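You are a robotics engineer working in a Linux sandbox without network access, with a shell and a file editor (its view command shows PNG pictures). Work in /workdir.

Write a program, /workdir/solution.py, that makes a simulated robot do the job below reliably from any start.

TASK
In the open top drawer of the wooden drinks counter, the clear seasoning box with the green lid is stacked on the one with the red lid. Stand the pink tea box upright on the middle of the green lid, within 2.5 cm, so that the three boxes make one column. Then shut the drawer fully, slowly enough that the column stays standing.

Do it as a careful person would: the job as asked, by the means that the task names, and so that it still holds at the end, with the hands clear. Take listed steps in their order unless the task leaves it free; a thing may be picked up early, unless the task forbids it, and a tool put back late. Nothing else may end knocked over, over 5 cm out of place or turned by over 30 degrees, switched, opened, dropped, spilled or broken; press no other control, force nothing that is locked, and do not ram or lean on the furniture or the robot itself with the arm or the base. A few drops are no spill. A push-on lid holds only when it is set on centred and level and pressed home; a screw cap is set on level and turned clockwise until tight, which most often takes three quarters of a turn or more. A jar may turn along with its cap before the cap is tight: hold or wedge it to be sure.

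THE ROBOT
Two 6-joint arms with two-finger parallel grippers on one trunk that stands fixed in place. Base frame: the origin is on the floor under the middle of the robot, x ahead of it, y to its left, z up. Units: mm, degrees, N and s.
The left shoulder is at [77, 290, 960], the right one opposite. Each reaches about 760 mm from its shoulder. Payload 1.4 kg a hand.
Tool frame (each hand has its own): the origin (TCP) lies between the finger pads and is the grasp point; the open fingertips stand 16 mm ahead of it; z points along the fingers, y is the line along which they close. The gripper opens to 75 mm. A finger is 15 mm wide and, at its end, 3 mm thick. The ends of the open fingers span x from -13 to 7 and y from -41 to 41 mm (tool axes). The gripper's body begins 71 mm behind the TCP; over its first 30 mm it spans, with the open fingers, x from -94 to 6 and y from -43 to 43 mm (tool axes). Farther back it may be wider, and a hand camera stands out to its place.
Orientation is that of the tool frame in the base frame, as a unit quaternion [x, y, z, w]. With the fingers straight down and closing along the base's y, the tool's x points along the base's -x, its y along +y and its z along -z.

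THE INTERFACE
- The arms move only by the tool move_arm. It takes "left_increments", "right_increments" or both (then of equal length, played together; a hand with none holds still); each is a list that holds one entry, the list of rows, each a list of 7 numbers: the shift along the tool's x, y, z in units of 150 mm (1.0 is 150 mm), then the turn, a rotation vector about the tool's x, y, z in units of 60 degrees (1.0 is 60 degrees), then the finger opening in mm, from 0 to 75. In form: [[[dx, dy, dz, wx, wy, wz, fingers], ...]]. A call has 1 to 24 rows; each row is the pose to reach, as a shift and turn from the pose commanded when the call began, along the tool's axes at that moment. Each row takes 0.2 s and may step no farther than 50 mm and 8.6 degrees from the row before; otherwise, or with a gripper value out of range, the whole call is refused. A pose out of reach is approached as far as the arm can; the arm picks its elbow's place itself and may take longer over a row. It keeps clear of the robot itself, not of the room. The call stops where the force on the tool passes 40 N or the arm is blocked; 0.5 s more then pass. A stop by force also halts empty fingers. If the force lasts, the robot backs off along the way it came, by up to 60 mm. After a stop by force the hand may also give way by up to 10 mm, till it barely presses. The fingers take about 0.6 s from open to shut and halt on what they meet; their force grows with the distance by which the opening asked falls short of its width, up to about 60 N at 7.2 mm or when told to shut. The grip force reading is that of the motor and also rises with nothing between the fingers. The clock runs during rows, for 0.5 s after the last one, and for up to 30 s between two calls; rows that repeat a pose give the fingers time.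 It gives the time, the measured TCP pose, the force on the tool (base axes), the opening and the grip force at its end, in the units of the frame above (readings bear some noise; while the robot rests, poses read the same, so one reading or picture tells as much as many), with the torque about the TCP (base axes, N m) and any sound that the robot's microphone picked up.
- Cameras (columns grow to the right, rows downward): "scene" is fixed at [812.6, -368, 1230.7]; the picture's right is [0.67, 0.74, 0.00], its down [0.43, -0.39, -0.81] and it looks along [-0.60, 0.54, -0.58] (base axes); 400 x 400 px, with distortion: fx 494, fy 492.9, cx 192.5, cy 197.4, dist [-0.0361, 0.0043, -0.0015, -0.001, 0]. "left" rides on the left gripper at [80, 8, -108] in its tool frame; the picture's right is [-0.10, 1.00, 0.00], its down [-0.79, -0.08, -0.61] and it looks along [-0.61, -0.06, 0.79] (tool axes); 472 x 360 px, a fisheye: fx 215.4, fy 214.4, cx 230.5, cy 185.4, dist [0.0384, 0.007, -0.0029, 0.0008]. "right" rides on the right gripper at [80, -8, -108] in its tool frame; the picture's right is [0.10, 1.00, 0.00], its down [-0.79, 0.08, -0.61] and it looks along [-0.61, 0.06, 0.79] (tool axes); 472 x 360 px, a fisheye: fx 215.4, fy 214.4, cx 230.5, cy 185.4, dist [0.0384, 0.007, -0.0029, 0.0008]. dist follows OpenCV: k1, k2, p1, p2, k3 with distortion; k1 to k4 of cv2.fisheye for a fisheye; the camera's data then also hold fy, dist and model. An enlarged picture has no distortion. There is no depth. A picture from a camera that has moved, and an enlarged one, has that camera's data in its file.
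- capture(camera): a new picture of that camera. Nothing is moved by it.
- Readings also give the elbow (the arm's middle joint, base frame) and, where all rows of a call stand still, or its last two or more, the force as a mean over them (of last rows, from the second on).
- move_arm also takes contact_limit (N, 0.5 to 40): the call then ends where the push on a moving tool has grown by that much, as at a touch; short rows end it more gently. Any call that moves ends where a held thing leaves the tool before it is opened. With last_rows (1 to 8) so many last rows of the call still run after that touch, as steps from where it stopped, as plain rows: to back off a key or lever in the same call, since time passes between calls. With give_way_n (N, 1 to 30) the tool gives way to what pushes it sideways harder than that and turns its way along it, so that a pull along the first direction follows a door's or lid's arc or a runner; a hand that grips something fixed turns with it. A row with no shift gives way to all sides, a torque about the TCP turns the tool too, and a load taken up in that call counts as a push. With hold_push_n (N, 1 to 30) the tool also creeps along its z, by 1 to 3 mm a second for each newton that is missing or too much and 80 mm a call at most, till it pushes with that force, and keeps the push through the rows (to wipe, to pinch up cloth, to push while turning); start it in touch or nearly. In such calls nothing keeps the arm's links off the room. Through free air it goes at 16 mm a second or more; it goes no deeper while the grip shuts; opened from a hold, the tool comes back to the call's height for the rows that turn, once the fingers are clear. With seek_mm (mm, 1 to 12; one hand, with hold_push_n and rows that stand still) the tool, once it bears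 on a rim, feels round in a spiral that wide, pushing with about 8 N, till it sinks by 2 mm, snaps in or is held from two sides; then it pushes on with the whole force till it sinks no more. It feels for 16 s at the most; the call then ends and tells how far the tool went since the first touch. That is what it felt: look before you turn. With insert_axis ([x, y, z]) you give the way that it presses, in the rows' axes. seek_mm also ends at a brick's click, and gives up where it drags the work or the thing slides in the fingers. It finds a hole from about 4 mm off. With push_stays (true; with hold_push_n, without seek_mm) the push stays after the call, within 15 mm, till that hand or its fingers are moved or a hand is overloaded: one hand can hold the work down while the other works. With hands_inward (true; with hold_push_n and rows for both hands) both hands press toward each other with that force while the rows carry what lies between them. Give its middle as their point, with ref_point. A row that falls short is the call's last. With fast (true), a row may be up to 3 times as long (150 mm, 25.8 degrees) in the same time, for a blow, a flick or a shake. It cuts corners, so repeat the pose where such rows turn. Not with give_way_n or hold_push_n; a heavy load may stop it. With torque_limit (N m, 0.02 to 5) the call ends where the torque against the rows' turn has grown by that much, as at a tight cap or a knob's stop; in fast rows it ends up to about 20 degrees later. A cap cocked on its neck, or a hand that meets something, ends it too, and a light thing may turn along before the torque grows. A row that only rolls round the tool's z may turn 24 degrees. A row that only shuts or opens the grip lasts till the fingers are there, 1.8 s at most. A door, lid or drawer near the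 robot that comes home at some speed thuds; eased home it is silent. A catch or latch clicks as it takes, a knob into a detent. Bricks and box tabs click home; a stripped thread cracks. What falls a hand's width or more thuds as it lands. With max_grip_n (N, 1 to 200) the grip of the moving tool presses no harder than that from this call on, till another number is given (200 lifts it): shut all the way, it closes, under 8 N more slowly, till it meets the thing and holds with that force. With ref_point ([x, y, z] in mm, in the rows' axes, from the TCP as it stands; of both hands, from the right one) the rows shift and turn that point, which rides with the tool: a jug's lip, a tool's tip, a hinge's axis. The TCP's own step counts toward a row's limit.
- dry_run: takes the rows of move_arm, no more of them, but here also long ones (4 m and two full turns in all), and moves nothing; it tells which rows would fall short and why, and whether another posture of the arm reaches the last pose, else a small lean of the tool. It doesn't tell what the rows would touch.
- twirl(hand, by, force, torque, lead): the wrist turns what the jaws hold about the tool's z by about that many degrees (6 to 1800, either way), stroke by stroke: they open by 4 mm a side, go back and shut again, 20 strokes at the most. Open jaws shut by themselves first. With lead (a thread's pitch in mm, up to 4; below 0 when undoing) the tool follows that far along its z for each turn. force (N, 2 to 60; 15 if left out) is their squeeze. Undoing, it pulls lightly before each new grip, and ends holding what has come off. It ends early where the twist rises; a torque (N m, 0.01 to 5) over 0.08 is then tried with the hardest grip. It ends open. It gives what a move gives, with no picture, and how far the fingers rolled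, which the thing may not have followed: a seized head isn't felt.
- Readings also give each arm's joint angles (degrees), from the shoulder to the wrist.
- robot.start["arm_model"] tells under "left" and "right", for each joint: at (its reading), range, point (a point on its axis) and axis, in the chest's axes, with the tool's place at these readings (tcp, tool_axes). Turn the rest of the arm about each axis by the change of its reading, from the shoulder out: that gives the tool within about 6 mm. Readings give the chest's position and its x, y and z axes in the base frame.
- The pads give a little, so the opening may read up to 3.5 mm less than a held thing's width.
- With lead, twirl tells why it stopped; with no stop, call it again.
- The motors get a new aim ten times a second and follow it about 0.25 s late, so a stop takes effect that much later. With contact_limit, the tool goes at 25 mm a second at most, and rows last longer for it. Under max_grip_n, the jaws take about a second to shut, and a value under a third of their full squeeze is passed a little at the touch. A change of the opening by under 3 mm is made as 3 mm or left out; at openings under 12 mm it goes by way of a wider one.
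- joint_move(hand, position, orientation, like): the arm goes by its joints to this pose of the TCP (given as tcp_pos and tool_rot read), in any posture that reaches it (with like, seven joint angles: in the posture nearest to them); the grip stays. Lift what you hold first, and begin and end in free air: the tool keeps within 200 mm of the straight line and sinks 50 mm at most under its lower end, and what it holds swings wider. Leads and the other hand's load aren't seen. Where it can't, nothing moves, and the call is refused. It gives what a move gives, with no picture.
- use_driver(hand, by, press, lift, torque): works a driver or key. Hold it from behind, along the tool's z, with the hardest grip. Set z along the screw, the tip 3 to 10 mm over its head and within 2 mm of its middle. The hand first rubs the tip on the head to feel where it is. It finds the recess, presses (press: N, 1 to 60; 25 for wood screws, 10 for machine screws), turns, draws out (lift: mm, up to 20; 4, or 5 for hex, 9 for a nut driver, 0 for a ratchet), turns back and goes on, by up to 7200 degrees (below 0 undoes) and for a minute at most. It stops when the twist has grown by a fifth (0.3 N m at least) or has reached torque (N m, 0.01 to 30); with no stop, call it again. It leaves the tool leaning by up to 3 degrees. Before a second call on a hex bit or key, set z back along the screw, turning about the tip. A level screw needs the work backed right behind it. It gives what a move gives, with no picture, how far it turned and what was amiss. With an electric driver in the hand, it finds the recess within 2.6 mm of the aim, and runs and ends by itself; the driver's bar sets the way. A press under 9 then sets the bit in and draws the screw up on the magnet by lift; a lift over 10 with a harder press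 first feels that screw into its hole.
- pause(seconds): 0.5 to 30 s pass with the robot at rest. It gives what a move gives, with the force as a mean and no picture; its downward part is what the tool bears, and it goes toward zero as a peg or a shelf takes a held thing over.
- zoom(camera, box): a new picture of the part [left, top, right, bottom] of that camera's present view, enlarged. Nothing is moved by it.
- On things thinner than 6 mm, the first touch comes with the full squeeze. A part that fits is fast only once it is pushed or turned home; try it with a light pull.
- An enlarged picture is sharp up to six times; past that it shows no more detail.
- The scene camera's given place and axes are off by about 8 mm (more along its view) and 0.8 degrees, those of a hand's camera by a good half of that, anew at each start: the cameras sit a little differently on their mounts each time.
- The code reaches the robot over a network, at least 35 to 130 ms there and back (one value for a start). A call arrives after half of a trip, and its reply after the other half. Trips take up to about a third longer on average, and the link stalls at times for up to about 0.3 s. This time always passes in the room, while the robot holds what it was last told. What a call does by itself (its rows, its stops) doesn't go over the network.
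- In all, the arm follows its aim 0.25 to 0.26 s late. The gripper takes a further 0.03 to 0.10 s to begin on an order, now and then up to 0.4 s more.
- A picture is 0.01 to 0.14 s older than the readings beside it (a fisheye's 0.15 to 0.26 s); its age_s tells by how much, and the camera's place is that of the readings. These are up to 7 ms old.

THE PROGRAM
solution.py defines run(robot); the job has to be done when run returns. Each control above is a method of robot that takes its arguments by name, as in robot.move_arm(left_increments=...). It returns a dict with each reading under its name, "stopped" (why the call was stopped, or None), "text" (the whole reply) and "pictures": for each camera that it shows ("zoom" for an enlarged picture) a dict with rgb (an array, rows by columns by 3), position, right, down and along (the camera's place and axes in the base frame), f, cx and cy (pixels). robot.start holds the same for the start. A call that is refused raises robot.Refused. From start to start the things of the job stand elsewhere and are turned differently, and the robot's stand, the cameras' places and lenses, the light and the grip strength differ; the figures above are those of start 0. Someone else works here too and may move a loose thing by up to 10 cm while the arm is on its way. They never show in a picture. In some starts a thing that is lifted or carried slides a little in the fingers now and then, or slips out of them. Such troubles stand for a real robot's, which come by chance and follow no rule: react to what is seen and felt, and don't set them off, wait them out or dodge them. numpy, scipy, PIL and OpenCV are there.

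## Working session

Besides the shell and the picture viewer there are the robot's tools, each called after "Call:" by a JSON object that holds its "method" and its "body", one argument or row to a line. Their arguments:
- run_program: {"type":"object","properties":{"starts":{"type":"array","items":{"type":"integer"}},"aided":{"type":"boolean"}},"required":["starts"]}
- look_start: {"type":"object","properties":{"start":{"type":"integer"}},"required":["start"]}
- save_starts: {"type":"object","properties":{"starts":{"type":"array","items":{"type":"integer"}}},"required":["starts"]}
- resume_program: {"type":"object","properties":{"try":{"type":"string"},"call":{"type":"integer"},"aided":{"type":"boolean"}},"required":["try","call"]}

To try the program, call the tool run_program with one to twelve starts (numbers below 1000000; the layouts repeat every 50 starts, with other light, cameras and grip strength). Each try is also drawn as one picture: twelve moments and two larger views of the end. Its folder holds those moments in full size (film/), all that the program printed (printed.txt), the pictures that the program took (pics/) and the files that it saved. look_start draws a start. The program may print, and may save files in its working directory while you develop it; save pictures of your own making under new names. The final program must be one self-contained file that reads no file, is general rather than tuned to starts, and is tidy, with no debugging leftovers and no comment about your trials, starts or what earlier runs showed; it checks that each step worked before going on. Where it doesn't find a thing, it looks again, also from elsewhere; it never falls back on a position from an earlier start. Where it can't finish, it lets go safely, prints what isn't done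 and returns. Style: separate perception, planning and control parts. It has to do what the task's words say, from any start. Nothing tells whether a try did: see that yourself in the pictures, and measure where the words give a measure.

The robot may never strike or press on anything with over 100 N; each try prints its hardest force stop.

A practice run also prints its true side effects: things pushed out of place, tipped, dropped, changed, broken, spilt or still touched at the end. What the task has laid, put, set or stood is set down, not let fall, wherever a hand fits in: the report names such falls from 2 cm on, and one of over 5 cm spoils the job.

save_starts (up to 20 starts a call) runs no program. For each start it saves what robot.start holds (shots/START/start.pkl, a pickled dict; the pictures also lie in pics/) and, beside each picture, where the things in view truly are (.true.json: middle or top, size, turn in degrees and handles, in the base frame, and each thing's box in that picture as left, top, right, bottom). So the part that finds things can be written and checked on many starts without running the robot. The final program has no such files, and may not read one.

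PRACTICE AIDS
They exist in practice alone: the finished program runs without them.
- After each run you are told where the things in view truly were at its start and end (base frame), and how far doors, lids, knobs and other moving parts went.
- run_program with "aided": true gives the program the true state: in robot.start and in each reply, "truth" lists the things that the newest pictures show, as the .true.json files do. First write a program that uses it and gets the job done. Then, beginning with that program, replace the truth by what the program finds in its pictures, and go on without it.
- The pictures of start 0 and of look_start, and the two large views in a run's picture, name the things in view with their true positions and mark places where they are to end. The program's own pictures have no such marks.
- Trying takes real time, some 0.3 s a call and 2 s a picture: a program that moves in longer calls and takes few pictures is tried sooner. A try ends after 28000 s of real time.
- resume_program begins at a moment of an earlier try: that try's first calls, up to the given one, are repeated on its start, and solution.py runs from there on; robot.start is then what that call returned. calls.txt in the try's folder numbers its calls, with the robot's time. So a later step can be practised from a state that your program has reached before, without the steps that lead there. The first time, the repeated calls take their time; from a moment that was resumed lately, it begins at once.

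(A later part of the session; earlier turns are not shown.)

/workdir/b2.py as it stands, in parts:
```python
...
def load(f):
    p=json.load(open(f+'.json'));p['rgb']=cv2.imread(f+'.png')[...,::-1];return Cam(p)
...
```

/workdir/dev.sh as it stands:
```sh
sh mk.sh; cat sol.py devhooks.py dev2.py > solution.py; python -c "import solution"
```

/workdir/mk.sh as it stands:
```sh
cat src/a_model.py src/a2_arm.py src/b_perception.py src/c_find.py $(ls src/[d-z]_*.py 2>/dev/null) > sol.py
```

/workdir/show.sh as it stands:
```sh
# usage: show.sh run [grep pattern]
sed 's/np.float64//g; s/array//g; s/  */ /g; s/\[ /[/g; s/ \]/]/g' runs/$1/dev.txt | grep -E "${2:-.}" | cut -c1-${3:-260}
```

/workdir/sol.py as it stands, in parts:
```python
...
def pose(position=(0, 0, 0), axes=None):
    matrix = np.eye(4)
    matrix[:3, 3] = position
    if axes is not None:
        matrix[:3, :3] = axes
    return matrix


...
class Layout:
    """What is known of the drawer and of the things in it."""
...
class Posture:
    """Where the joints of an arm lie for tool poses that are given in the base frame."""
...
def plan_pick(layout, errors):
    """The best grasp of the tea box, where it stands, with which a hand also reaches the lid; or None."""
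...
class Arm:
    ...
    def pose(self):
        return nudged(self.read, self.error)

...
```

```bash
cd /workdir; cat src/b_perception.py src/c_find.py
```

```text
# ======================================================================================
# Perception
# ======================================================================================

COLOUR_OF = {"panel": "wood", "lid": "green", "tea": "pink", "left wall": "light",
             "right wall": "light", "worktop": "not wood", "fingers": "dark"}
LEAST_STEP = {"wood": 0.07, "not wood": 0.07, "green": 0.06, "pink": 0.018, "light": 0.05, "dark": 0.07}


class View:
    """A picture with its lens, its colour maps and the part that the hand leaves free."""

    def __init__(self, picture):
        left, _, right = np.linalg.svd(np.array([picture["right"], picture["down"], picture["along"]]).T)
        self.pose = pose(picture["position"], left @ right)
        self.focal = np.array([picture["f"], picture.get("fy", picture["f"])])
        self.middle = np.array([picture["cx"], picture["cy"]])
        self.fisheye = picture.get("model") == "fisheye"
        self.dist = np.array(picture.get("dist", np.zeros(5)), float)
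        self.rgb = picture["rgb"]
        red, green, blue = cv2.GaussianBlur(self.rgb.astype(np.float32), (0, 0), 0.8).transpose(2, 0, 1)
        bright = (red + green + blue) / 3 + 12
        self.free = np.zeros(bright.shape, np.uint8)
        self.free[2:-2, 2:-2] = 1
        if self.fisheye:
            rows, columns = np.indices(bright.shape)
            self.free[np.hypot(columns - self.middle[0], rows - self.middle[1]) > 1.05 * self.focal[0]] = 0
        magenta, warm = ((red + blue) / 2 - green) / bright, (red - blue) / bright
        magenta -= np.median(magenta[self.free > 0])
        warm -= np.percentile(warm[self.free > 0], 35)
        self.magenta, self.warm = magenta, warm
        wood = np.clip(warm, 0, 0.9) * np.clip((0.2 - np.abs(magenta + 0.03)) / 0.08, 0, 1)
        self.maps = {"pink": np.clip(magenta, -0.02, 0.22), "green": np.clip(-magenta, 0.03, 0.8),
                     "wood": wood, "not wood": -wood, "light": np.log(bright), "dark": -np.log(bright)}

    def pixels(self, points):
        """Pixels of points given in the camera's frame."""
        k = self.dist
        if self.fisheye:
            radius = np.hypot(points[..., 0], points[..., 1]) + 1e-9
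            angle = np.arctan2(radius, points[..., 2])
            square = angle * angle
            bent = angle * (1 + square * (k[0] + square * (k[1] + square * (k[2] + square * k[3]))))
            flat = points[..., :2] * (bent / radius)[..., None]
        else:
            flat = points[..., :2] / np.maximum(points[..., 2:], 1e-3)
            square = np.minimum((flat * flat).sum(-1, keepdims=True), 2.0)
            flat = flat * (1 + square * (k[0] + square * k[1]) + 2 * (flat @ k[[3, 2]])[..., None]) + square * k[[3, 2]]
        return flat * self.focal + self.middle

    def rays(self, pixels):
        """Directions in the camera's frame of these pixels."""
        flat = (np.asarray(pixels, float) - self.middle) / self.focal
        guess = flat.copy()
        for _ in range(5):
            radius = np.linalg.norm(guess, axis=-1, keepdims=True) + 1e-9
            rays = np.concatenate([guess, radius / np.tan(radius) if self.fisheye else radius ** 0], -1)
            guess += flat - (self.pixels(rays) - self.middle) / self.focal
        return rays

    @staticmethod
    def sample(image, pixels):
        grid = np.clip(pixels, -9, 2000).astype(np.float32).reshape(pixels.shape[0], -1, 2)
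        return cv2.remap(image, grid, None, cv2.INTER_LINEAR,
                         borderMode=cv2.BORDER_REPLICATE).reshape(pixels.shape[:-1])

    def shows(self, pixels):
        return self.sample(self.free, pixels) > 0

    def share(self, colour):
        """How surely each pixel has the colour of the lid, the tea box or the wood (0 to 1)."""
        if colour == "green":
            return np.clip((-self.magenta - 0.22) / 0.1, 0, 1)
        if colour == "pink":
            return np.clip((self.magenta - 0.055) / 0.04, 0, 1) * (self.magenta < 0.4)
        return np.clip((self.maps["wood"] - 0.22) / 0.2, 0, 1)

    def mask_hand(self, mount, gap):
        """Mark the fingers and the hand, given the camera's pose in the tool frame."""
        shift = (0, (gap - OPEN) / 2, 0)
        finger = np.vstack([FINGER_INNER[::-1], [(2, 39, TIP + 1)], FINGER_OUTER, [(6, 62, -75), (-60, 30, -75)]])
        finger = finger + shift
        body = [(6, -60, -60), (6, 60, -60), (6, 60, -72), (6, 35, -140), (6, -35, -140), (6, -60, -72)]
        for polygon in (finger, finger * (1, -1, 1), np.array(body, float)):
            self.mask(transform(inverse(mount), polygon))

    def mask(self, polygon):
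        """Mark what a polygon, given in the camera's frame, hides."""
        dense = np.linspace(polygon, np.roll(polygon, -1, 0), 6, axis=1).reshape(-1, 3)
        covered = cv2.fillPoly(np.zeros_like(self.free), [self.pixels(dense).round().astype(np.int32)], 1)
        reach = 2 * int(self.focal[0] / 50) + 1
        self.free[cv2.dilate(covered, np.ones((reach, reach), np.uint8)) > 0] = 0

    def mask_block(self, block):
        for face in ((0, 1, 3, 2), (4, 5, 7, 6), (0, 1, 5, 4), (2, 3, 7, 6), (0, 2, 6, 4), (1, 3, 7, 5)):
            self.mask(block.corners()[list(face)])


def block_edges(name, block):
    """Edges of a block to look for: (start, end, a point on their inner side), in its own frame."""
    eye, half = inverse(block.pose)[:3, 3], block.half
    if name.endswith("wall"):
        if eye[2] < half[2] + 25:
            return []
        return [(half * (-1, side, 1), half * (0.3, side, 1), half * (0, 0, 1)) for side in (-1, 1)]
    if name == "worktop":
        return [(half * (-1, -1, -1), half * (-1, 1, -1), half * (-1, 0, 1))]
    edges = []
    for along in range(3):
        first, second = (along + 1) % 3, (along + 2) % 3
        for a, b in itertools.product((-1, 1), repeat=2):
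            if (a * eye[first] > half[first]) != (b * eye[second] > half[second]):
                ends = np.zeros((2, 3))
                ends[:, first], ends[:, second], ends[:, along] = a, b, (-1, 1)
                edges.append((*(ends * half), np.zeros(3)))
    return edges


def finger_edges():
    edges = []
    for side in ((1, 1, 1), (1, -1, 1)):
        for line, inward in ((FINGER_OUTER, (0, -5, 0)), (FINGER_INNER, (0, 5, 0))):
            line = np.array(line, float)
            edges += [(a * side, b * side, (a + inward) * side) for a, b in zip(line, line[1:])]
        edges.append((np.array((6, 38.3, TIP)) * side, np.array((6, 40.3, TIP)) * side, np.array((6, 39, 0)) * side))
    return edges


class Outline:
    """Points along the visible edges of blocks that are given in the camera's frame."""

    def __init__(self, view, blocks):
        self.view = view
        self.points, pixels, normals, weights, names = {}, [], [], [], []
        for name, block in blocks.items():
            if name not in COLOUR_OF:
                continue
            edges = finger_edges() if name == "fingers" else block_edges(name, block)
            if not edges:
                continue
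            local, step, inner = self._along(edges, 2.0 if name == "fingers" else 4.0)
            points = transform(block.pose, local)
            at = view.pixels(points)
            tangent = view.pixels(transform(block.pose, local + step)) - at
            spacing = np.linalg.norm(tangent, axis=1) + 1e-9
            normal = tangent[:, ::-1] * (1, -1) / spacing[:, None]
            inward = view.pixels(transform(block.pose, local + 0.02 * inner)) - at
            normal *= -np.sign((inward * normal).sum(1))[:, None]
            seen = (points[:, 2] > 5) & view.shows(at) & (spacing > 0.5)
            for other, obstacle in blocks.items():
                if other not in (name, "fingers"):
                    seen &= obstacle.entry(points) > 1 - 4 / np.linalg.norm(points, axis=1)
            if seen.any():
                self.points[name] = local[seen]
                pixels.append(at[seen])
                normals.append(normal[seen])
                weights.append(np.minimum(spacing[seen] / 8, 1))
                names += [name] * seen.sum()
        self.names = np.array(names)
        if names:
            self.pixels, self.normals, self.weights = np.vstack(pixels), np.vstack(normals), np.hstack(weights)

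    @staticmethod
    def _along(edges, spacing):
        points, steps, inner = [], [], []
        for start, end, inside in edges:
            count = max(1, int(np.linalg.norm(end - start) / spacing))
            step = (end - start) / count
            points.append(start + step * (np.arange(count) + 0.5)[:, None])
            steps.append(np.tile(step, (count, 1)))
            inner.append(inside - points[-1])
        return np.vstack(points), np.vstack(steps), np.vstack(inner)

    def placed(self, blocks):
        return np.vstack([transform(blocks[name].pose, local) for name, local in self.points.items()])

    def contrast(self, inner, outer):
        """Fall of each point's colour from inner to outer pixels, in its least steps."""
        fall = np.zeros(inner.shape[:-1])
        for name in self.points:
            own, colour = self.names == name, COLOUR_OF[name]
            image = self.view.maps[colour]
            fall[own] = (View.sample(image, inner[own]) - View.sample(image, outer[own])) / LEAST_STEP[colour]
        return fall * (self.view.shows(inner) & self.view.shows(outer))

    def search(self, radius):
        """Offset along its normal of the picture's edge at each point; nan where there is none."""
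        offsets = np.arange(-radius - 0.5, radius + 0.6, 0.5)
        normal = self.normals[:, None]
        line = self.pixels[:, None] + offsets[:, None] * normal
        aside = normal[..., ::-1] * (1.5, -1.5)
        fall = sum(self.contrast(line + k * aside - normal, line + k * aside + normal) for k in (-1, 0, 1)) / 3
        before, peak, after = fall[:, :-2], fall[:, 1:-1], fall[:, 2:]
        merit = np.where((peak >= before) & (peak > after) & (peak > 1), peak, 0)
        best = np.argmax(merit * np.exp(-(offsets[1:-1] / radius) ** 2), axis=1)
        rows = np.arange(len(best))
        before, peak, after = before[rows, best], peak[rows, best], after[rows, best]
        fine = 0.25 * (before - after) / np.minimum(before - 2 * peak + after, -1e-9)
        return np.where(merit[rows, best] > 0, offsets[1:-1][best] + fine, np.nan)


@dataclass
class Fit:
    """Fitted values, and for each body the edge length (px) due to be seen and the part that was."""
    values: np.ndarray
    due: dict = field(default_factory=dict)
    found: dict = field(default_factory=dict)

    def support(self, name):
        return self.found.get(name, 0.0) / max(self.due.get(name, 0.0), 1.0)

    def confirms(self, name, least=0.6):
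        return self.found.get(name, 0.0) > 50 and self.support(name) > least

    def denies(self, name):
        return self.due.get(name, 0.0) > 80 and self.support(name) < 0.6


def fit_edges(view, scene, spread, radii, start=None):
    """Values near zero (by spread) for which the blocks of scene(values) lie on the picture's edges."""
    spread = np.array(spread, float)
    values = np.zeros(len(spread)) if start is None else np.array(start, float)
    loose = np.flatnonzero(spread)
    for radius in radii:
        blocks = scene(values)
        outline = Outline(view, blocks)
        if not outline.points:
            return Fit(values)
        offsets = outline.search(radius)
        hit = np.isfinite(offsets)
        slopes = np.zeros((len(offsets), len(loose)))
        for column, index in enumerate(loose):
            changed = values + 0.01 * (np.arange(len(values)) == index)
            moved = view.pixels(outline.placed(scene(changed))) - outline.pixels
            slopes[:, column] = (moved * outline.normals).sum(1) / 0.01
        slopes, prior, step = slopes[hit], spread[loose] ** -2, np.zeros(len(loose))
        for scale in np.geomspace(radius, max(0.7, radius / 4), 5):
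            weights = outline.weights[hit] / (1 + ((offsets[hit] - slopes @ step) / scale) ** 2) ** 2
            step = np.linalg.solve(slopes.T @ (slopes * weights[:, None]) + np.diag(prior),
                                   slopes.T @ (weights * offsets[hit]) - prior * values[loose])
        values[loose] += step
    fit, outline = Fit(values), Outline(view, scene(values))
    if outline.points:
        close = np.abs(outline.search(3)) < 2.0
        for name in outline.points:
            lengths = 8 * outline.weights * (outline.names == name)
            fit.due[name], fit.found[name] = lengths.sum(), lengths[close].sum()
    return fit


def find_mount(picture, tool):
    """Pose of a hand's camera in its tool frame, from the outline of the open fingers."""
    view = View(picture)
    given = inverse(tool) @ view.pose

    def scene(values):
        return {"fingers": Block(inverse(nudged(given, values)), np.zeros(3))}

    spread = (3, 3, 3, 0.4, 0.4, 0.4)
    fits = [fit_edges(view, scene, spread, (8, 6, 4, 3, 2), (0, y, z, 0, 0, 0))
            for y, z in ((0, 0), (-4, -3), (4, -3), (-4, 3), (4, 3))]
    best = max(fits, key=lambda fit: fit.support("fingers"))
    return nudged(given, best.values) if best.confirms("fingers") else None


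def seen_from(camera, layout):
    """The layout's blocks in the frame of a camera that stands at this pose in the base frame."""
    into = inverse(camera) @ layout.frame
    return {name: block.moved(into) for name, block in layout.blocks().items()}


def drawer_candidates(view, camera, count=6):
    """Likely drawer poses: a wooden strip at the panel's height, with the green lid behind it."""
    cell, reach = 4.0, 100
    xs, ys = np.meshgrid(np.arange(-100, 1100, cell), np.arange(-800, 800, cell))

    def plan(colour, height):
        points = transform(inverse(camera), np.stack([xs, ys, np.full(xs.shape, height)], -1))
        pixels = view.pixels(points)
        seen = view.shows(pixels) & (points[..., 2] > 0)
        return (View.sample(view.share(colour), pixels) * seen).astype(np.float32), seen.astype(np.float32)

    wood, seen = plan("wood", PANEL_TOP)
    wood -= 0.5 * seen
    green = cv2.blur(plan("green", LID_TOP)[0], (13, 13))
    green = np.minimum(2 * cv2.dilate(green, np.ones((45, 45), np.uint8)), 1)
    dx, dy = np.meshgrid(*[np.arange(-reach, reach + 1) * cell] * 2)
    found = []
    for yaw in range(-110, 111, 3):
        cos, sin = np.cos(np.radians(yaw)), np.sin(np.radians(yaw))
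        u, v = cos * dx + sin * dy, np.abs(cos * dy - sin * dx)
        strip = (u >= 0) & (u <= PANEL_THICK)
        regions = ((1.0, strip & (v < PANEL_HALF)), (-0.3, strip & (v > PANEL_HALF + 8) & (v < PANEL_HALF + 40)),
                   (-0.6, (u > 28) & (u < 50) & (v < INNER_HALF)), (-0.4, (u > 50) & (u < 230) & (v < 130)))
        kernel = sum(weight * region / region.sum() for weight, region in regions).astype(np.float32)
        score = cv2.filter2D(wood, -1, kernel, borderType=cv2.BORDER_CONSTANT)
        score += 0.5 * np.roll(green, (-round(140 * sin / cell), -round(140 * cos / cell)), (0, 1))
        score[(np.hypot(xs, ys) > 750) | (xs * cos + ys * sin < 50)] = -9
        best = np.unravel_index(score.argmax(), score.shape)
        found.append((score[best], np.array([xs[best], ys[best], yaw], float)))
    chosen = []
    for _, drawer in sorted(found, key=lambda item: -item[0]):
        if all(np.hypot(*(drawer - other)[:2]) > 25 or abs(drawer[2] - other[2]) > 5 for other in chosen):
            chosen.append(drawer)
    return chosen[:count]


def search_block(view, camera, layout, name, size, foot):
    """The place (u, v, yaw) at which a block of this size best covers the colour of the lid or the tea box, or None."""
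    into, half = inverse(camera) @ layout.frame, np.array(size) / 2
    eye = inverse(into)
    share = view.share(COLOUR_OF[name]) * view.free
    pixels = np.argwhere(view.free[::2, ::2])[:, ::-1] * 2
    rays, votes = view.rays(pixels), 2 * share[pixels[:, 1], pixels[:, 0]] - 1
    others = [block for other, block in seen_from(camera, layout).items()
              if other not in (name, "floor") and not (name == "lid" and other == "stack")]
    hidden_from = np.min([block.entry(rays) for block in others], axis=0)
    downward = rays @ eye[:3, :3].T
    depth = (foot + 1.5 * half[2] - eye[2, 3]) / np.minimum(downward[:, 2], -1e-3)
    spots = eye[:2, 3] + downward[:, :2] * depth[:, None]
    inside = (np.abs(spots[:, 1]) < INNER_HALF + 25) & (np.abs(spots[:, 0] - 200) < 210) & (depth > 0)
    labels = cv2.connectedComponents((share > 0.5).astype(np.uint8))[1][pixels[:, 1], pixels[:, 0]]
    areas = np.bincount(labels[inside & (labels > 0)], minlength=1)
    best = (15, None)
    for label in [label for label in np.argsort(-areas)[:2] if areas[label] > 25]:
        middle = spots[inside & (labels == label)].mean(0)
        near = np.flatnonzero(np.linalg.norm(spots - middle, axis=1) < 170)
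        thinning = 1 + len(near) // 1200
        near = near[::thinning]

        def score(place):
            block = Block(level_pose(*place, foot + half[2]), half)
            corners = block.corners()
            if np.abs(corners[:, 1]).max() > INNER_HALF + 14 or corners[:, 0].min() < INNER_FRONT - 14:
                return -np.inf
            return thinning * votes[near][block.moved(into).entry(rays[near]) < hidden_from[near]].sum()

        steps = (-36, -18, 0, 18, 36)
        place = max((np.array([*(middle + (du, dv)), yaw]) for du in steps for dv in steps
                     for yaw in range(-90, 90, 15)), key=score)
        for step in (8, 4, 4, 2):
            place = max((place + step * np.array(way) * (1, 1, 0.7)
                         for way in itertools.product((0, -1, 1), repeat=3)), key=score)
        if score(place) > best[0]:
            best = (score(place), place)
    return best[1]


def contrast_after(view, blocks, motions, weights, across):
    """Mean contrast across the outlines of the blocks after each of these motions in the camera's frame."""
    outline = Outline(view, blocks)
    if not outline.points:
        return np.zeros(len(motions))
    moved = view.pixels(np.einsum("kij,nj->nki", motions[:, :3, :3], outline.placed(blocks)) + motions[:, :3, 3])
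    step = across * outline.normals[:, None]
    weights = outline.weights * np.array([weights.get(name, 0.0) for name in outline.names])
    return weights @ np.clip(outline.contrast(moved - step, moved + step), -4, 4) / max(weights.sum(), 1e-6)


def aim_camera(view, camera, layout):
    """The camera's pose turned, by some degrees, so that the drawer's outlines fit roughly."""
    turns = np.array(list(itertools.product(range(-7, 8), range(-7, 8), range(-6, 7, 2))), float)
    motions = np.array([pose(axes=turn(*-vector)) for vector in turns])
    weights = {"lid": 1, "tea": 1, "panel": 1, "left wall": 0.2, "right wall": 0.2, "worktop": 0.2}
    score = contrast_after(view, seen_from(camera, layout), motions, weights, 0.015 * view.focal[0])
    return camera @ pose(axes=turn(*turns[np.argmax(score - 0.002 * (turns ** 2).sum(1))]))


def best_shift(view, camera, layout, shifts, names):
    """Of the shifts (u, v, yaw) in the drawer frame, the one that lays the named bodies best on the picture."""
    into = inverse(camera) @ layout.frame
    motions = into @ np.array([level_pose(*shift) for shift in shifts]) @ inverse(into)
    return shifts[contrast_after(view, seen_from(camera, layout), motions, dict.fromkeys(names, 1), 2.0).argmax()]


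def refine(view, camera, layout, camera_spread, drawer_spread=(0, 0, 0), opening_spread=2.0, thing_spread=2.0,
           radii=(8, 6, 4, 3, 2.5)):
    """Camera pose and layout, adjusted within their spreads to the edges in the picture."""
    def changed(values):
        return nudged(camera, values[:6]), replace(
            layout, drawer=layout.drawer + values[6:9], opening=layout.opening + values[9],
            lid=None if layout.lid is None else layout.lid + values[10:13],
            tea=None if layout.tea is None else layout.tea + values[13:16])

    spread = np.r_[np.repeat(camera_spread, 3), drawer_spread, opening_spread,
                   np.array([1, 1, 0.7]) * thing_spread, np.array([2, 2, 1.5]) * thing_spread]
    fit = fit_edges(view, lambda values: seen_from(*changed(values)), spread, radii)
    return (*changed(fit.values), fit)


def find_lid(view, camera, layout):
    """The layout with the green lid where its colour is, or without a lid."""
    bare = replace(layout, tea=None, lid=None)
    return replace(layout, lid=search_block(view, camera, bare, "lid", LID_SIZE, LID_TOP - LID_SIZE[2]))


def find_tea(view, camera, layout):
    """The layout with the tea box where and how it best fits the picture, or without one."""
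    length, width, height = TEA_SIZE
    best = (0.55, replace(layout, tea=None))
    for size, foot in ((TEA_SIZE, FLOOR), (TEA_SIZE, LID_TOP), ((length, height, width), FLOOR),
                       ((height, width, length), FLOOR)):
        place = search_block(view, camera, layout, "tea", size, foot)
        if place is None or (foot == LID_TOP and np.linalg.norm((place - layout.lid)[:2]) > 60):
            continue
        _, found, fit = refine(view, camera, replace(layout, tea=place, tea_size=size, tea_foot=foot), (2, 0.5),
                               thing_spread=3)
        if fit.confirms("tea", best[0]):
            best = (fit.support("tea") + 0.1, found)
        if best[0] > 1:
            break
    return best[1]


def find_drawer(view, camera, spread, hints=()):
    """The layout from one picture and perhaps some hints at the drawer's pose, or None."""
    best = (-np.inf, None, None)
    for drawer in [*hints, *drawer_candidates(view, camera)]:
        layout = Layout(drawer, 300.0)
        for steps in ((range(-27, 28, 3), (0,), range(-6, 7)), ((-2, 0, 2), range(-120, 121, 3), (-1, 0, 1))):
            shift = best_shift(view, camera, layout, list(itertools.product(*steps)),
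                               ("panel", "left wall", "right wall")[:1 if len(steps[1]) == 1 else 3])
            layout = Layout(np.r_[transform(layout.frame, (*shift[:2], 0))[:2], layout.drawer[2] + shift[2]], 300.0)
        layout = find_lid(view, camera, layout)
        if layout.lid is None:
            continue
        aimed, layout, fit = refine(view, camera, layout, spread, (20, 20, 4), 0, 10, (10, 8, 6, 4, 3, 2.5))
        merit = sum(fit.found.values()) - 0.3 * sum(fit.due.values())
        walled = fit.confirms("left wall", 0.7) or fit.confirms("right wall", 0.7)
        if walled and fit.confirms("panel") and fit.confirms("lid", 0.75) and merit > best[0]:
            best = (merit, aimed, layout)
    return best[2] and find_tea(view, best[1], find_opening(view, *best[1:]))


def find_opening(view, camera, layout):
    """The layout with the worktop's edge where the picture has it."""
    shifts = [(shift, 0, 0) for shift in sorted(range(-120, 121, 2), key=abs)]
    moved = replace(layout, opening=layout.opening + best_shift(view, camera, layout, shifts, ("worktop",))[0])
    _, moved, fit = refine(view, camera, moved, (0, 0), thing_spread=0)
    return moved if fit.confirms("worktop", 0.15) else layout


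def track(view, camera, layout, doubt, afresh):
    """A hand camera's pose and the layout, brought up to date by its picture; or None if that doesn't fit.

    The tea box is searched for if afresh is set, and both it and the lid are if they have left their places.
    """
    known = replace(layout, tea=None) if afresh and not layout.tea_on_lid else layout
    if doubt > 20:
        camera = aim_camera(view, camera, known)
    spread = (max(doubt / 2, 4), max(doubt / 15, 1))
    aimed, found, fit = refine(view, camera, known, spread, thing_spread=2 if afresh else 0.5)
    if known.tea is not None and (fit.denies("tea") or (fit.denies("lid") and not layout.tea_on_lid)):
        afresh = True
        aimed, found, fit = refine(view, camera, replace(known, tea=None), spread, thing_spread=0.5)
    if fit.denies("lid") and not layout.tea_on_lid:
        aimed, found, fit = refine(view, camera, replace(found, lid=None), spread)
        aimed, found, fit = refine(view, aimed, find_lid(view, aimed, found), (4, 1), thing_spread=4)
        if not fit.confirms("lid"):
            return None
    if afresh:
        aimed, found, fit = refine(view, aimed, find_tea(view, aimed, found), (3, 0.7))
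    due, seen = sum(fit.due.values()), sum(fit.found.values())
    return (aimed, found) if seen > 120 and seen > 0.5 * due else None


def find_held(view, mount, held):
    """The tea box in the tool frame, where it may have slid between the fingers; or None."""
    pixels = np.argwhere(view.free[::6, ::6])[:, ::-1] * 6
    rays, votes = view.rays(pixels), 2 * view.share("pink")[pixels[:, 1], pixels[:, 0]] - 1

    def slid(change):
        return Block(nudged(held.pose, change), held.half)

    def scene(change):
        return {"tea": slid(change).moved(inverse(mount))}

    def overlap(change):
        return votes[np.isfinite(scene(change)["tea"].entry(rays))].sum()

    changes = np.array(list(itertools.product(range(-24, 25, 8), (0,), range(-8, 33, 8), (0,), range(-40, 41, 8), (0,))))
    starts = [np.zeros(6)] + sorted(changes, key=overlap)[-3:]
    fits = [fit_edges(view, scene, (8, 1, 8, 0.7, 8, 0.7), (12, 8, 6, 4, 3), start) for start in starts]
    best = max(fits, key=lambda fit: fit.found.get("tea", 0))
    return slid(best.values) if best.confirms("tea", 0.5) else None
```

```bash
cd /workdir; cat devhooks.py dev2.py; sh show.sh 013_start13 . 300 | head -80
```

```text
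# ---- dev hooks ----
import pickle as _pk, time as _time
np.set_printoptions(suppress=True, precision=1, linewidth=200)
_LOG=[]
class _Wrap:
    def __init__(s,r): s._r=r; s.start=r.start; s.Refused=r.Refused; _LOG.append(('start',{},r.start)); s.n=0
    def __getattr__(s,k):
        f=getattr(s._r,k)
        def g(**kw):
            r=f(**kw); s.n+=1; _LOG.append((k,kw,r))
            if k=='move_arm':
                for h in('left','right'):
                    if h+'_increments' in kw:
                        rows=kw[h+'_increments'][0]
                        print('   #%d t%.1f %s rows %d d %s'%(s.n,r['t'],h,len(rows),np.array(rows[-1][:3])*150),'at',r[h+'_tcp_pos'],'F',r[h+'_wrist_force'],'gap',r[h+'_finger_gap'],r[h+'_grasp_force'],{a:b for a,b in kw.items() if 'incr' not in a} or '',r['stopped'] or '',
                              [l for l in r['text'].split('\n') if not l.startswith(('t:','left_','right_','chest','left joints','right joints','truth'))and l] or '')
            return r
        return g
def _draw(view,blocks,s=2):
    im=cv2.resize(np.ascontiguousarray(view.rgb[...,::-1]),None,fx=s,fy=s,interpolation=cv2.INTER_CUBIC)
    o=Outline(view,blocks)
    if o.points:
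        off=o.search(3)
        for p,f in zip(o.pixels,off):
            cv2.circle(im,tuple(((p+.5)*s).astype(int).tolist()),1,(255,255,0) if abs(f)<2 else (0,0,255),-1)
    return im
def _truth(name='lotus tea box'):
    for k,kw,r in _LOG[::-1]:
        t=r.get('truth')
        if t:
            for x in (t['things'] if isinstance(t,dict) else t):
                if x['name']==name: return x

_TF=[None]
def _tf():
    d=_truth('top drawer of the drinks counter')
    if d and _TF[0] is None:
        u=-np.array(d['axis']);u/=np.linalg.norm(u);H=np.array(d['handles'][0])+27.4*u
        _TF[0]=level_pose(H[0],H[1],np.degrees(np.arctan2(u[1],u[0])))
    return _TF[0]
_DBG={}
def _patch():
    g=globals()
    r0=g['refine']
    def refine(view,camera,layout,*a,**k):
        o=r0(view,camera,layout,*a,**k);_DBG['last']=(view,o);return o
    g['refine']=refine
    l0=Job.look
    def look(s,*a,**k):
        d0=s.arm.doubt;st=dict(layout=dict(vars(s.layout)),error=s.arm.error.copy(),doubt=d0,held=None if s.arm.held is None else s.arm.held.pose,gap=s.arm.gap,mount=s.arm.mount,given=s.arm.given_mount,hand=s.arm.hand,a=a,k=k)
        ok=l0(s,*a,**k);view,(cam,L,fit)=_DBG['last'];t=_truth();L=s.layout;_LOG.append(('look',{},st))
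        tf=_tf()
        print('LOOK #%d'%s.robot.n,'ok' if ok else 'FAIL','d%.0f'%d0,'err',s.arm.error,'at',s.here[:3,3],'lid',L.lid,'op%.0f'%L.opening,'tea',L.tea,L.tea_foot,L.tea_size if L.tea_size!=TEA_SIZE else '',
              'TRUE',t and tf is not None and (transform(inverse(tf),t['centre']),round(wrap(t['yaw']-np.degrees(np.arctan2(tf[1,0],tf[0,0])),180)),t.get('tilt')),' '.join('%s%.2f/%d'%(k[:2],fit.support(k),fit.due[k]) for k in fit.due),
              '' if s.arm.held is None else ('HELD',s.arm.held.pose[:3,3],'box',(s.here@s.arm.held.pose)[:3,3],turn_vector((s.here@s.arm.held.pose)[:3,:3])))
        im=_draw(view,seen_from(cam,L))
        if s.arm.held is not None:
            b=s.arm.held.moved(inverse(s.arm.mount))
            for p in view.pixels(b.corners()): cv2.circle(im,tuple(((p+.5)*2).astype(int).tolist()),4,(0,255,255),1)
        cv2.imwrite('o_%03d.png'%s.robot.n,im)
        return ok
    Job.look=look
    for name in ('plan_step','plan_push'):
        def mk(f,name):
            def w(*a,**k):
                t0=_time.time();o=f(*a,**k)
                if isinstance(o,Plan):print('PLAN',o.hand,'m%.1f'%o.merit,'z',o.tool[:3,2]*10,'x',o.tool[:3,0]*10,'p',o.tool[:3,3],'shift',o.shift,'%.1fs'%(_time.time()-t0))
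                else:print('PLAN',name,o and (o[0],[(t[:3,2]*10,t[:3,3]) for t in o[1]]))
                return o
            return w
        g[name]=mk(g[name],name)
    f0=Job.find_things
    def ft(s):
        f0(s);tf=_tf();print('FOUND',s.layout,'TRUE',tf is not None and tf[:2,3])
    Job.find_things=ft
_patch()
_run=run
def run(robot):
    import sys,traceback
    robot=_Wrap(robot);out=sys.stdout;sys.stdout=open('dev.txt','w')
    try:_run(robot)
    except Exception:traceback.print_exc(file=sys.stdout);print('Not done: CRASH')
    finally:
        _pk.dump(_LOG,open('log.pkl','wb'));sys.stdout.close();sys.stdout=out
        print(''.join(l[:110]+'\n' for l in open('dev.txt').read().split('\n') if l.startswith(('Not done','Trying')))[-500:])
 #1 t5.6 left rows 12 d [68.1 163.2 -25.9] at [235.8, 312.2, 1000.8] F [2.6, -1.8, 1.5] gap 75.0 0.1 
 #2 t11.9 right rows 16 d [29.9 -244.3 -35.2] at [235.6, -309.9, 1000.7] F [-0.1, 0.5, -1.5] gap 75.0 0.1 
FOUND Layout(drawer=([368.4, -36.8, 45.4]), opening=(300.2787425945277), lid=([132.2, -74.1, -1.8]), tea=([197.5, 77.9, -1.5]), tea_size=(130.0, 65.0, 75.0), tea_foot=574.0) TRUE False
 #4 t20.4 right rows 19 d [-183.9 357.2 120.9] at [419.6, 45.1, 886.4] F [-5.2, -5.3, -0.8] gap 75.0 0.1 
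LOOK #5 ok d30 err [-13.6 4.8 -1.6 2.1 -0.2 -0.9] at [87.8 33.8 884.8] lid [133.3 -75.7 -0.2] op302 tea [197. 72.6 0.2] 574.0 TRUE None pa1.00/438 le1.00/301 ri0.97/289 wo0.65/283 li1.00/214 te0.85/225 
 #6 t27.2 right rows 14 d [-47.4 38.8 201.9] at [458.6, 139.6, 695.9] F [3.1, 3.5, -0.7] gap 75.0 0.1 
LOOK #7 FAIL d12 err [-13.6 4.8 -1.6 2.1 -0.2 -0.9] at [184.9 72.4 695.4] lid [133.3 -75.7 -0.2] op302 tea [197. 72.6 0.2] 574.0 TRUE None wo0.00/99 li1.00/116 
 #8 t30.2 right rows 4 d [9.1 -1.2 19.7] at [462.6, 141.4, 683.1] F [-2.4, -2.0, 0.9] gap 75.0 0.1 
LOOK #9 ok d12 err [-12.2 2.9 0.1 2.4 0.5 -1.] at [185.7 68.8 681.8] lid [133.4 -75.6 -0.2] op301 tea [196.6 72.1 -0.3] 574.0 TRUE None wo0.77/67 li0.92/119 te0.92/486 
 #10 t31.2 right rows 3 d [1. 3.5 9.1] at [459.6, 139.1, 674.3] F [1.4, 2.1, -1.8] gap 75.0 0.1 ['right hand out of reach, approached as far as the arm can: row 1 (row 1: the arm is stretched; short by 6.0 mm and 0.0 degrees)']
 #11 t34.7 right rows 12 d [-12.6 -54.6 -236.2] at [432.3, 44.1, 887.3] F [0.8, 0.3, -1.5] gap 75.0 0.0 
LOOK #12 ok d13 err [-15.7 7.3 -2. 2.2 -0.1 -0.6] at [96.4 27.2 885.1] lid [132.8 -75.6 -0.1] op303 tea [196.9 73.1 0.3] 574.0 TRUE None pa1.00/401 le1.00/317 ri0.97/285 wo0.64/290 li1.00/221 te0.85/227 
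 #13 t41.4 right rows 14 d [-38.4 53.7 207.5] at [475.7, 150.1, 722.2] F [-3.0, -2.0, 2.8] gap 75.0 0.1 
 #14 t44.3 right rows 10 d [1.4 -42.7 -214.1] at [427.0, 48.3, 893.7] F [4.8, 5.5, 1.7] gap 75.0 0.1 
LOOK #15 ok d18 err [-15.6 7.4 -1.9 2.1 -0.1 -0.6] at [95.7 33.7 891.4] lid [132.8 -75.7 -0.] op302 tea [196.8 72.8 -0.2] 574.0 TRUE None pa1.00/390 le1.00/315 ri0.98/280 wo0.64/294 li1.00/216 te0.88/225 
 #16 t51.1 right rows 14 d [-37.1 43.2 209.7] at [464.2, 140.4, 700.8] F [4.7, 5.1, -2.5] gap 75.0 0.1 
LOOK #17 FAIL d12 err [-15.6 7.4 -1.9 2.1 -0.1 -0.6] at [188.2 72. 698.6] lid [132.8 -75.7 -0.] op302 tea [196.8 72.8 -0.2] 574.0 TRUE None wo0.00/105 li0.35/114 
 #18 t53.0 right rows 4 d [9.2 1.1 21.] at [468.0, 144.8, 688.8] F [-4.6, -3.9, 2.9] gap 75.0 0.1 
LOOK #19 ok d12 err [-13.8 2.5 -0.9 2. 0.6 -1.4] at [191.4 67.9 688.] lid [132.9 -75.6 -0.] op301 tea [196.5 72.4 -0.8] 574.0 TRUE None wo0.90/86 li0.96/124 te0.96/493 
 #20 t54.2 right rows 3 d [9. 5. 12.2] at [465.8, 144.4, 681.8] F [-1.4, -2.3, 1.9] gap 75.0 0.0 ['right hand out of reach, approached as far as the arm can: row 2 (row 2: the arm is stretched; short by 8.0 mm and 1.0 degrees)']
 #21 t60.8 right rows 8 d [0 0 0] at [462.8, 141.0, 675.3] F [0.3, 0.1, -0.9] gap 0.4 0.0 {'max_grip_n': 16} 
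 #22 t63.0 right rows 8 d [0 0 0] at [462.8, 141.0, 675.2] F [0.0, 0.4, -0.5] gap 0.4 0.1 {'max_grip_n': 18} 
 #23 t65.2 right rows 8 d [0 0 0] at [462.7, 140.9, 675.1] F [0.1, 0.1, -0.6] gap 0.4 0.0 {'max_grip_n': 20} 
 #24 t67.3 right rows 8 d [0 0 0] at [462.7, 140.9, 675.1] F [0.2, 0.8, -0.3] gap 0.4 0.0 {'max_grip_n': 22} 
 #25 t69.5 right rows 8 d [0 0 0] at [462.6, 140.9, 675.0] F [-0.7, 0.1, -0.1] gap 0.4 0.1 {'max_grip_n': 24} 
 #26 t71.7 right rows 8 d [0 0 0] at [462.5, 140.8, 674.9] F [-0.4, -0.5, -0.9] gap 0.4 0.0 {'max_grip_n': 26} 
 #27 t73.9 right rows 8 d [0 0 0] at [462.5, 140.8, 674.9] F [0.3, -0.2, -0.1] gap 0.4 0.0 {'max_grip_n': 28} 
 #28 t76.1 right rows 8 d [0 0 0] at [462.4, 140.8, 674.8] F [0.2, -0.3, -1.5] gap 0.4 0.0 {'max_grip_n': 30} 
 #29 t78.3 right rows 8 d [0 0 0] at [462.4, 140.8, 674.8] F [0.2, -0.1, -0.7] gap 0.4 0.1 {'max_grip_n': 32} 
 #30 t80.4 right rows 8 d [0 0 0] at [462.3, 140.5, 674.6] F [-0.1, -0.4, 0.5] gap 0.4 0.0 {'max_grip_n': 34} 
```

```bash
cd /workdir; cat > q1.py <<'E'
import pickle,sys,numpy as np
from sol import *
np.set_printoptions(suppress=True,precision=1,linewidth=200)
L=pickle.load(open('runs/013_start13/log.pkl','rb'))
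n=0
cmd=None
for k,kw,r in L:
    if k in('look',): continue
    if k=='start':
        print(r['arm_model']['right']); continue
    n+=1
    if k=='move_arm' and 'right_increments' in kw and n<22:
        T=pose(r['right_tcp_pos'],Rotation.from_quat(r['right_tool_rot']).as_matrix())
        P=Posture('right',T)
        span=np.linalg.norm(P.pivots[3]-P.pivots[1])
        print(n,r['right_tcp_pos'],'joints',r['right_joint angles'],'margin %.1f span %.1f'%(P.margin,span),'z',T[:3,2]*10, [l for l in r['text'].split('\n') if 'reach' in l])
E
python q1.py; cat exp2.py | head -40
```

```text
{'at': [43.13, 14.98, 0.0, 90.37, 74.51, 89.7, 43.0], 'range': [[-148.0, 173.0], [-88.0, 118.0], [0.0, 0.0], [2.0, 175.0], [-88.0, 88.0], [2.0, 178.0], [-118.0, 118.0]], 'point': [[60.0, -300.0, -40.9], [74.6, -286.3, 0.0], [74.6, -286.3, 0.0], [124.4, -239.7, 255.0], [308.4, -67.3, 248.0], [337.4, -40.2, 174.1], [308.5, -67.0, 138.7]], 'axis': [[0.0, 0.0, 1.0], [-0.6837, 0.7298, 0.0], [0.0, 0.0, 0.0], [-0.6837, 0.7298, 0.0], [-0.6837, 0.7298, 0.0], [-0.7298, -0.6837, -0.0024], [-0.0018, 0.0055, -1.0]], 'slides': [False, False, False, False, False, False, False], 'tcp': [264.2, -66.4, 7.8], 'tool_axes': [[-1.0, -0.0024, 0.0018], [-0.0024, 1.0, 0.0055], [-0.0018, 0.0055, -1.0]]}
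2 [235.6, -309.9, 1000.7] joints [-2.4, -11.3, 0.0, 110.0, 81.3, 90.3, -2.2] margin 6.8 span 344.7 z [ -0.   -0.1 -10. ] []
4 [419.6, 45.1, 886.4] joints [43.8, 50.3, 0.0, 53.2, 60.8, 89.8, -1.1] margin 14.8 span 486.6 z [ 1.9  1.9 -9.6] []
6 [458.6, 139.6, 695.9] joints [48.2, 91.0, 0.0, 17.9, 47.0, 91.7, 0.8] margin 0.1 span 516.1 z [ 2.9  2.9 -9.1] []
8 [462.6, 141.4, 683.1] joints [48.1, 92.5, 0.0, 17.9, 44.2, 92.0, 0.8] margin 0.2 span 515.8 z [ 3.1  3.  -9. ] []
10 [459.6, 139.1, 674.3] joints [48.2, 93.7, 0.0, 17.4, 44.3, 91.9, 0.8] margin 0.1 span 516.0 z [ 3.   2.9 -9.1] ['right hand out of reach, approached as far as the arm can: row 1 (row 1: the arm is stretched; short by 6.0 mm and 0.0 degrees)']
11 [432.3, 44.1, 887.3] joints [43.4, 53.1, 0.0, 48.0, 63.0, 91.0, -3.1] margin 11.6 span 493.1 z [ 2.1  1.8 -9.6] []
13 [475.7, 150.1, 722.2] joints [47.8, 89.7, 0.0, 15.7, 46.0, 92.0, 1.0] margin -0.0 span 516.2 z [ 3.5  3.3 -8.8] []
14 [427.0, 48.3, 893.7] joints [44.0, 52.2, 0.0, 48.2, 63.2, 91.0, -1.8] margin 11.5 span 493.3 z [ 2.2  1.8 -9.6] []
16 [464.2, 140.4, 700.8] joints [47.9, 89.6, 0.0, 19.9, 45.3, 91.9, 1.6] margin 0.3 span 515.6 z [ 3.1  2.9 -9. ] []
18 [468.0, 144.8, 688.8] joints [48.0, 91.8, 0.0, 18.5, 42.9, 92.1, 1.4] margin 0.2 span 515.8 z [ 3.3  3.1 -8.9] []
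20 [465.8, 144.4, 681.8] joints [48.1, 92.7, 0.0, 18.0, 42.7, 92.4, 1.5] margin 0.1 span 516.1 z [ 3.3  3.  -8.9] ['right hand out of reach, approached as far as the arm can: row 2 (row 2: the arm is stretched; short by 8.0 mm and 1.0 degrees)']
21 [462.8, 141.0, 675.3] joints [48.2, 95.5, 0.0, 13.6, 45.5, 92.4, 1.5] margin -0.2 span 516.5 z [ 3.2  2.9 -9. ] []

def _run(robot):
    job=Job(robot);job.find_things();job.work_with('right')
    arm=job.arm
    for k in range(3):
        try:
            job.survey();plan=plan_pick(job.layout,job.errors)
            grasp = job.layout.frame @ job.hover(plan.tool, HOVER - 6);arm.advance(grasp, 45);arm.grip(0);break
        except Setback:pass
    for f in range(16,36,2):
        r=robot.move_arm(right_increments=[[[0,0,0,0,0,0,0]]*8],max_grip_n=f)
        if 'crack' in r['text']:break
```

```bash
cd /workdir; cat > q2.py <<'E'
import pickle,sys,numpy as np
from sol import *
np.set_printoptions(suppress=True,precision=1,linewidth=200)
L=Layout(np.array([368.4,-36.8,45.4]),302.,np.array([133.3,-75.7,-0.2]),np.array([197,72.6,0.2]))
p=plan_pick(L,{'left':np.zeros(6),'right':np.array([-13.6,4.8,-1.6,2.1,-0.2,-0.9])})
print(p.hand,p.merit,p.tool[:3,2])
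E
python q2.py; sh dev.sh
```

```text
left 0.17061728395061726 [ 0.5  0.  -0.9]
```

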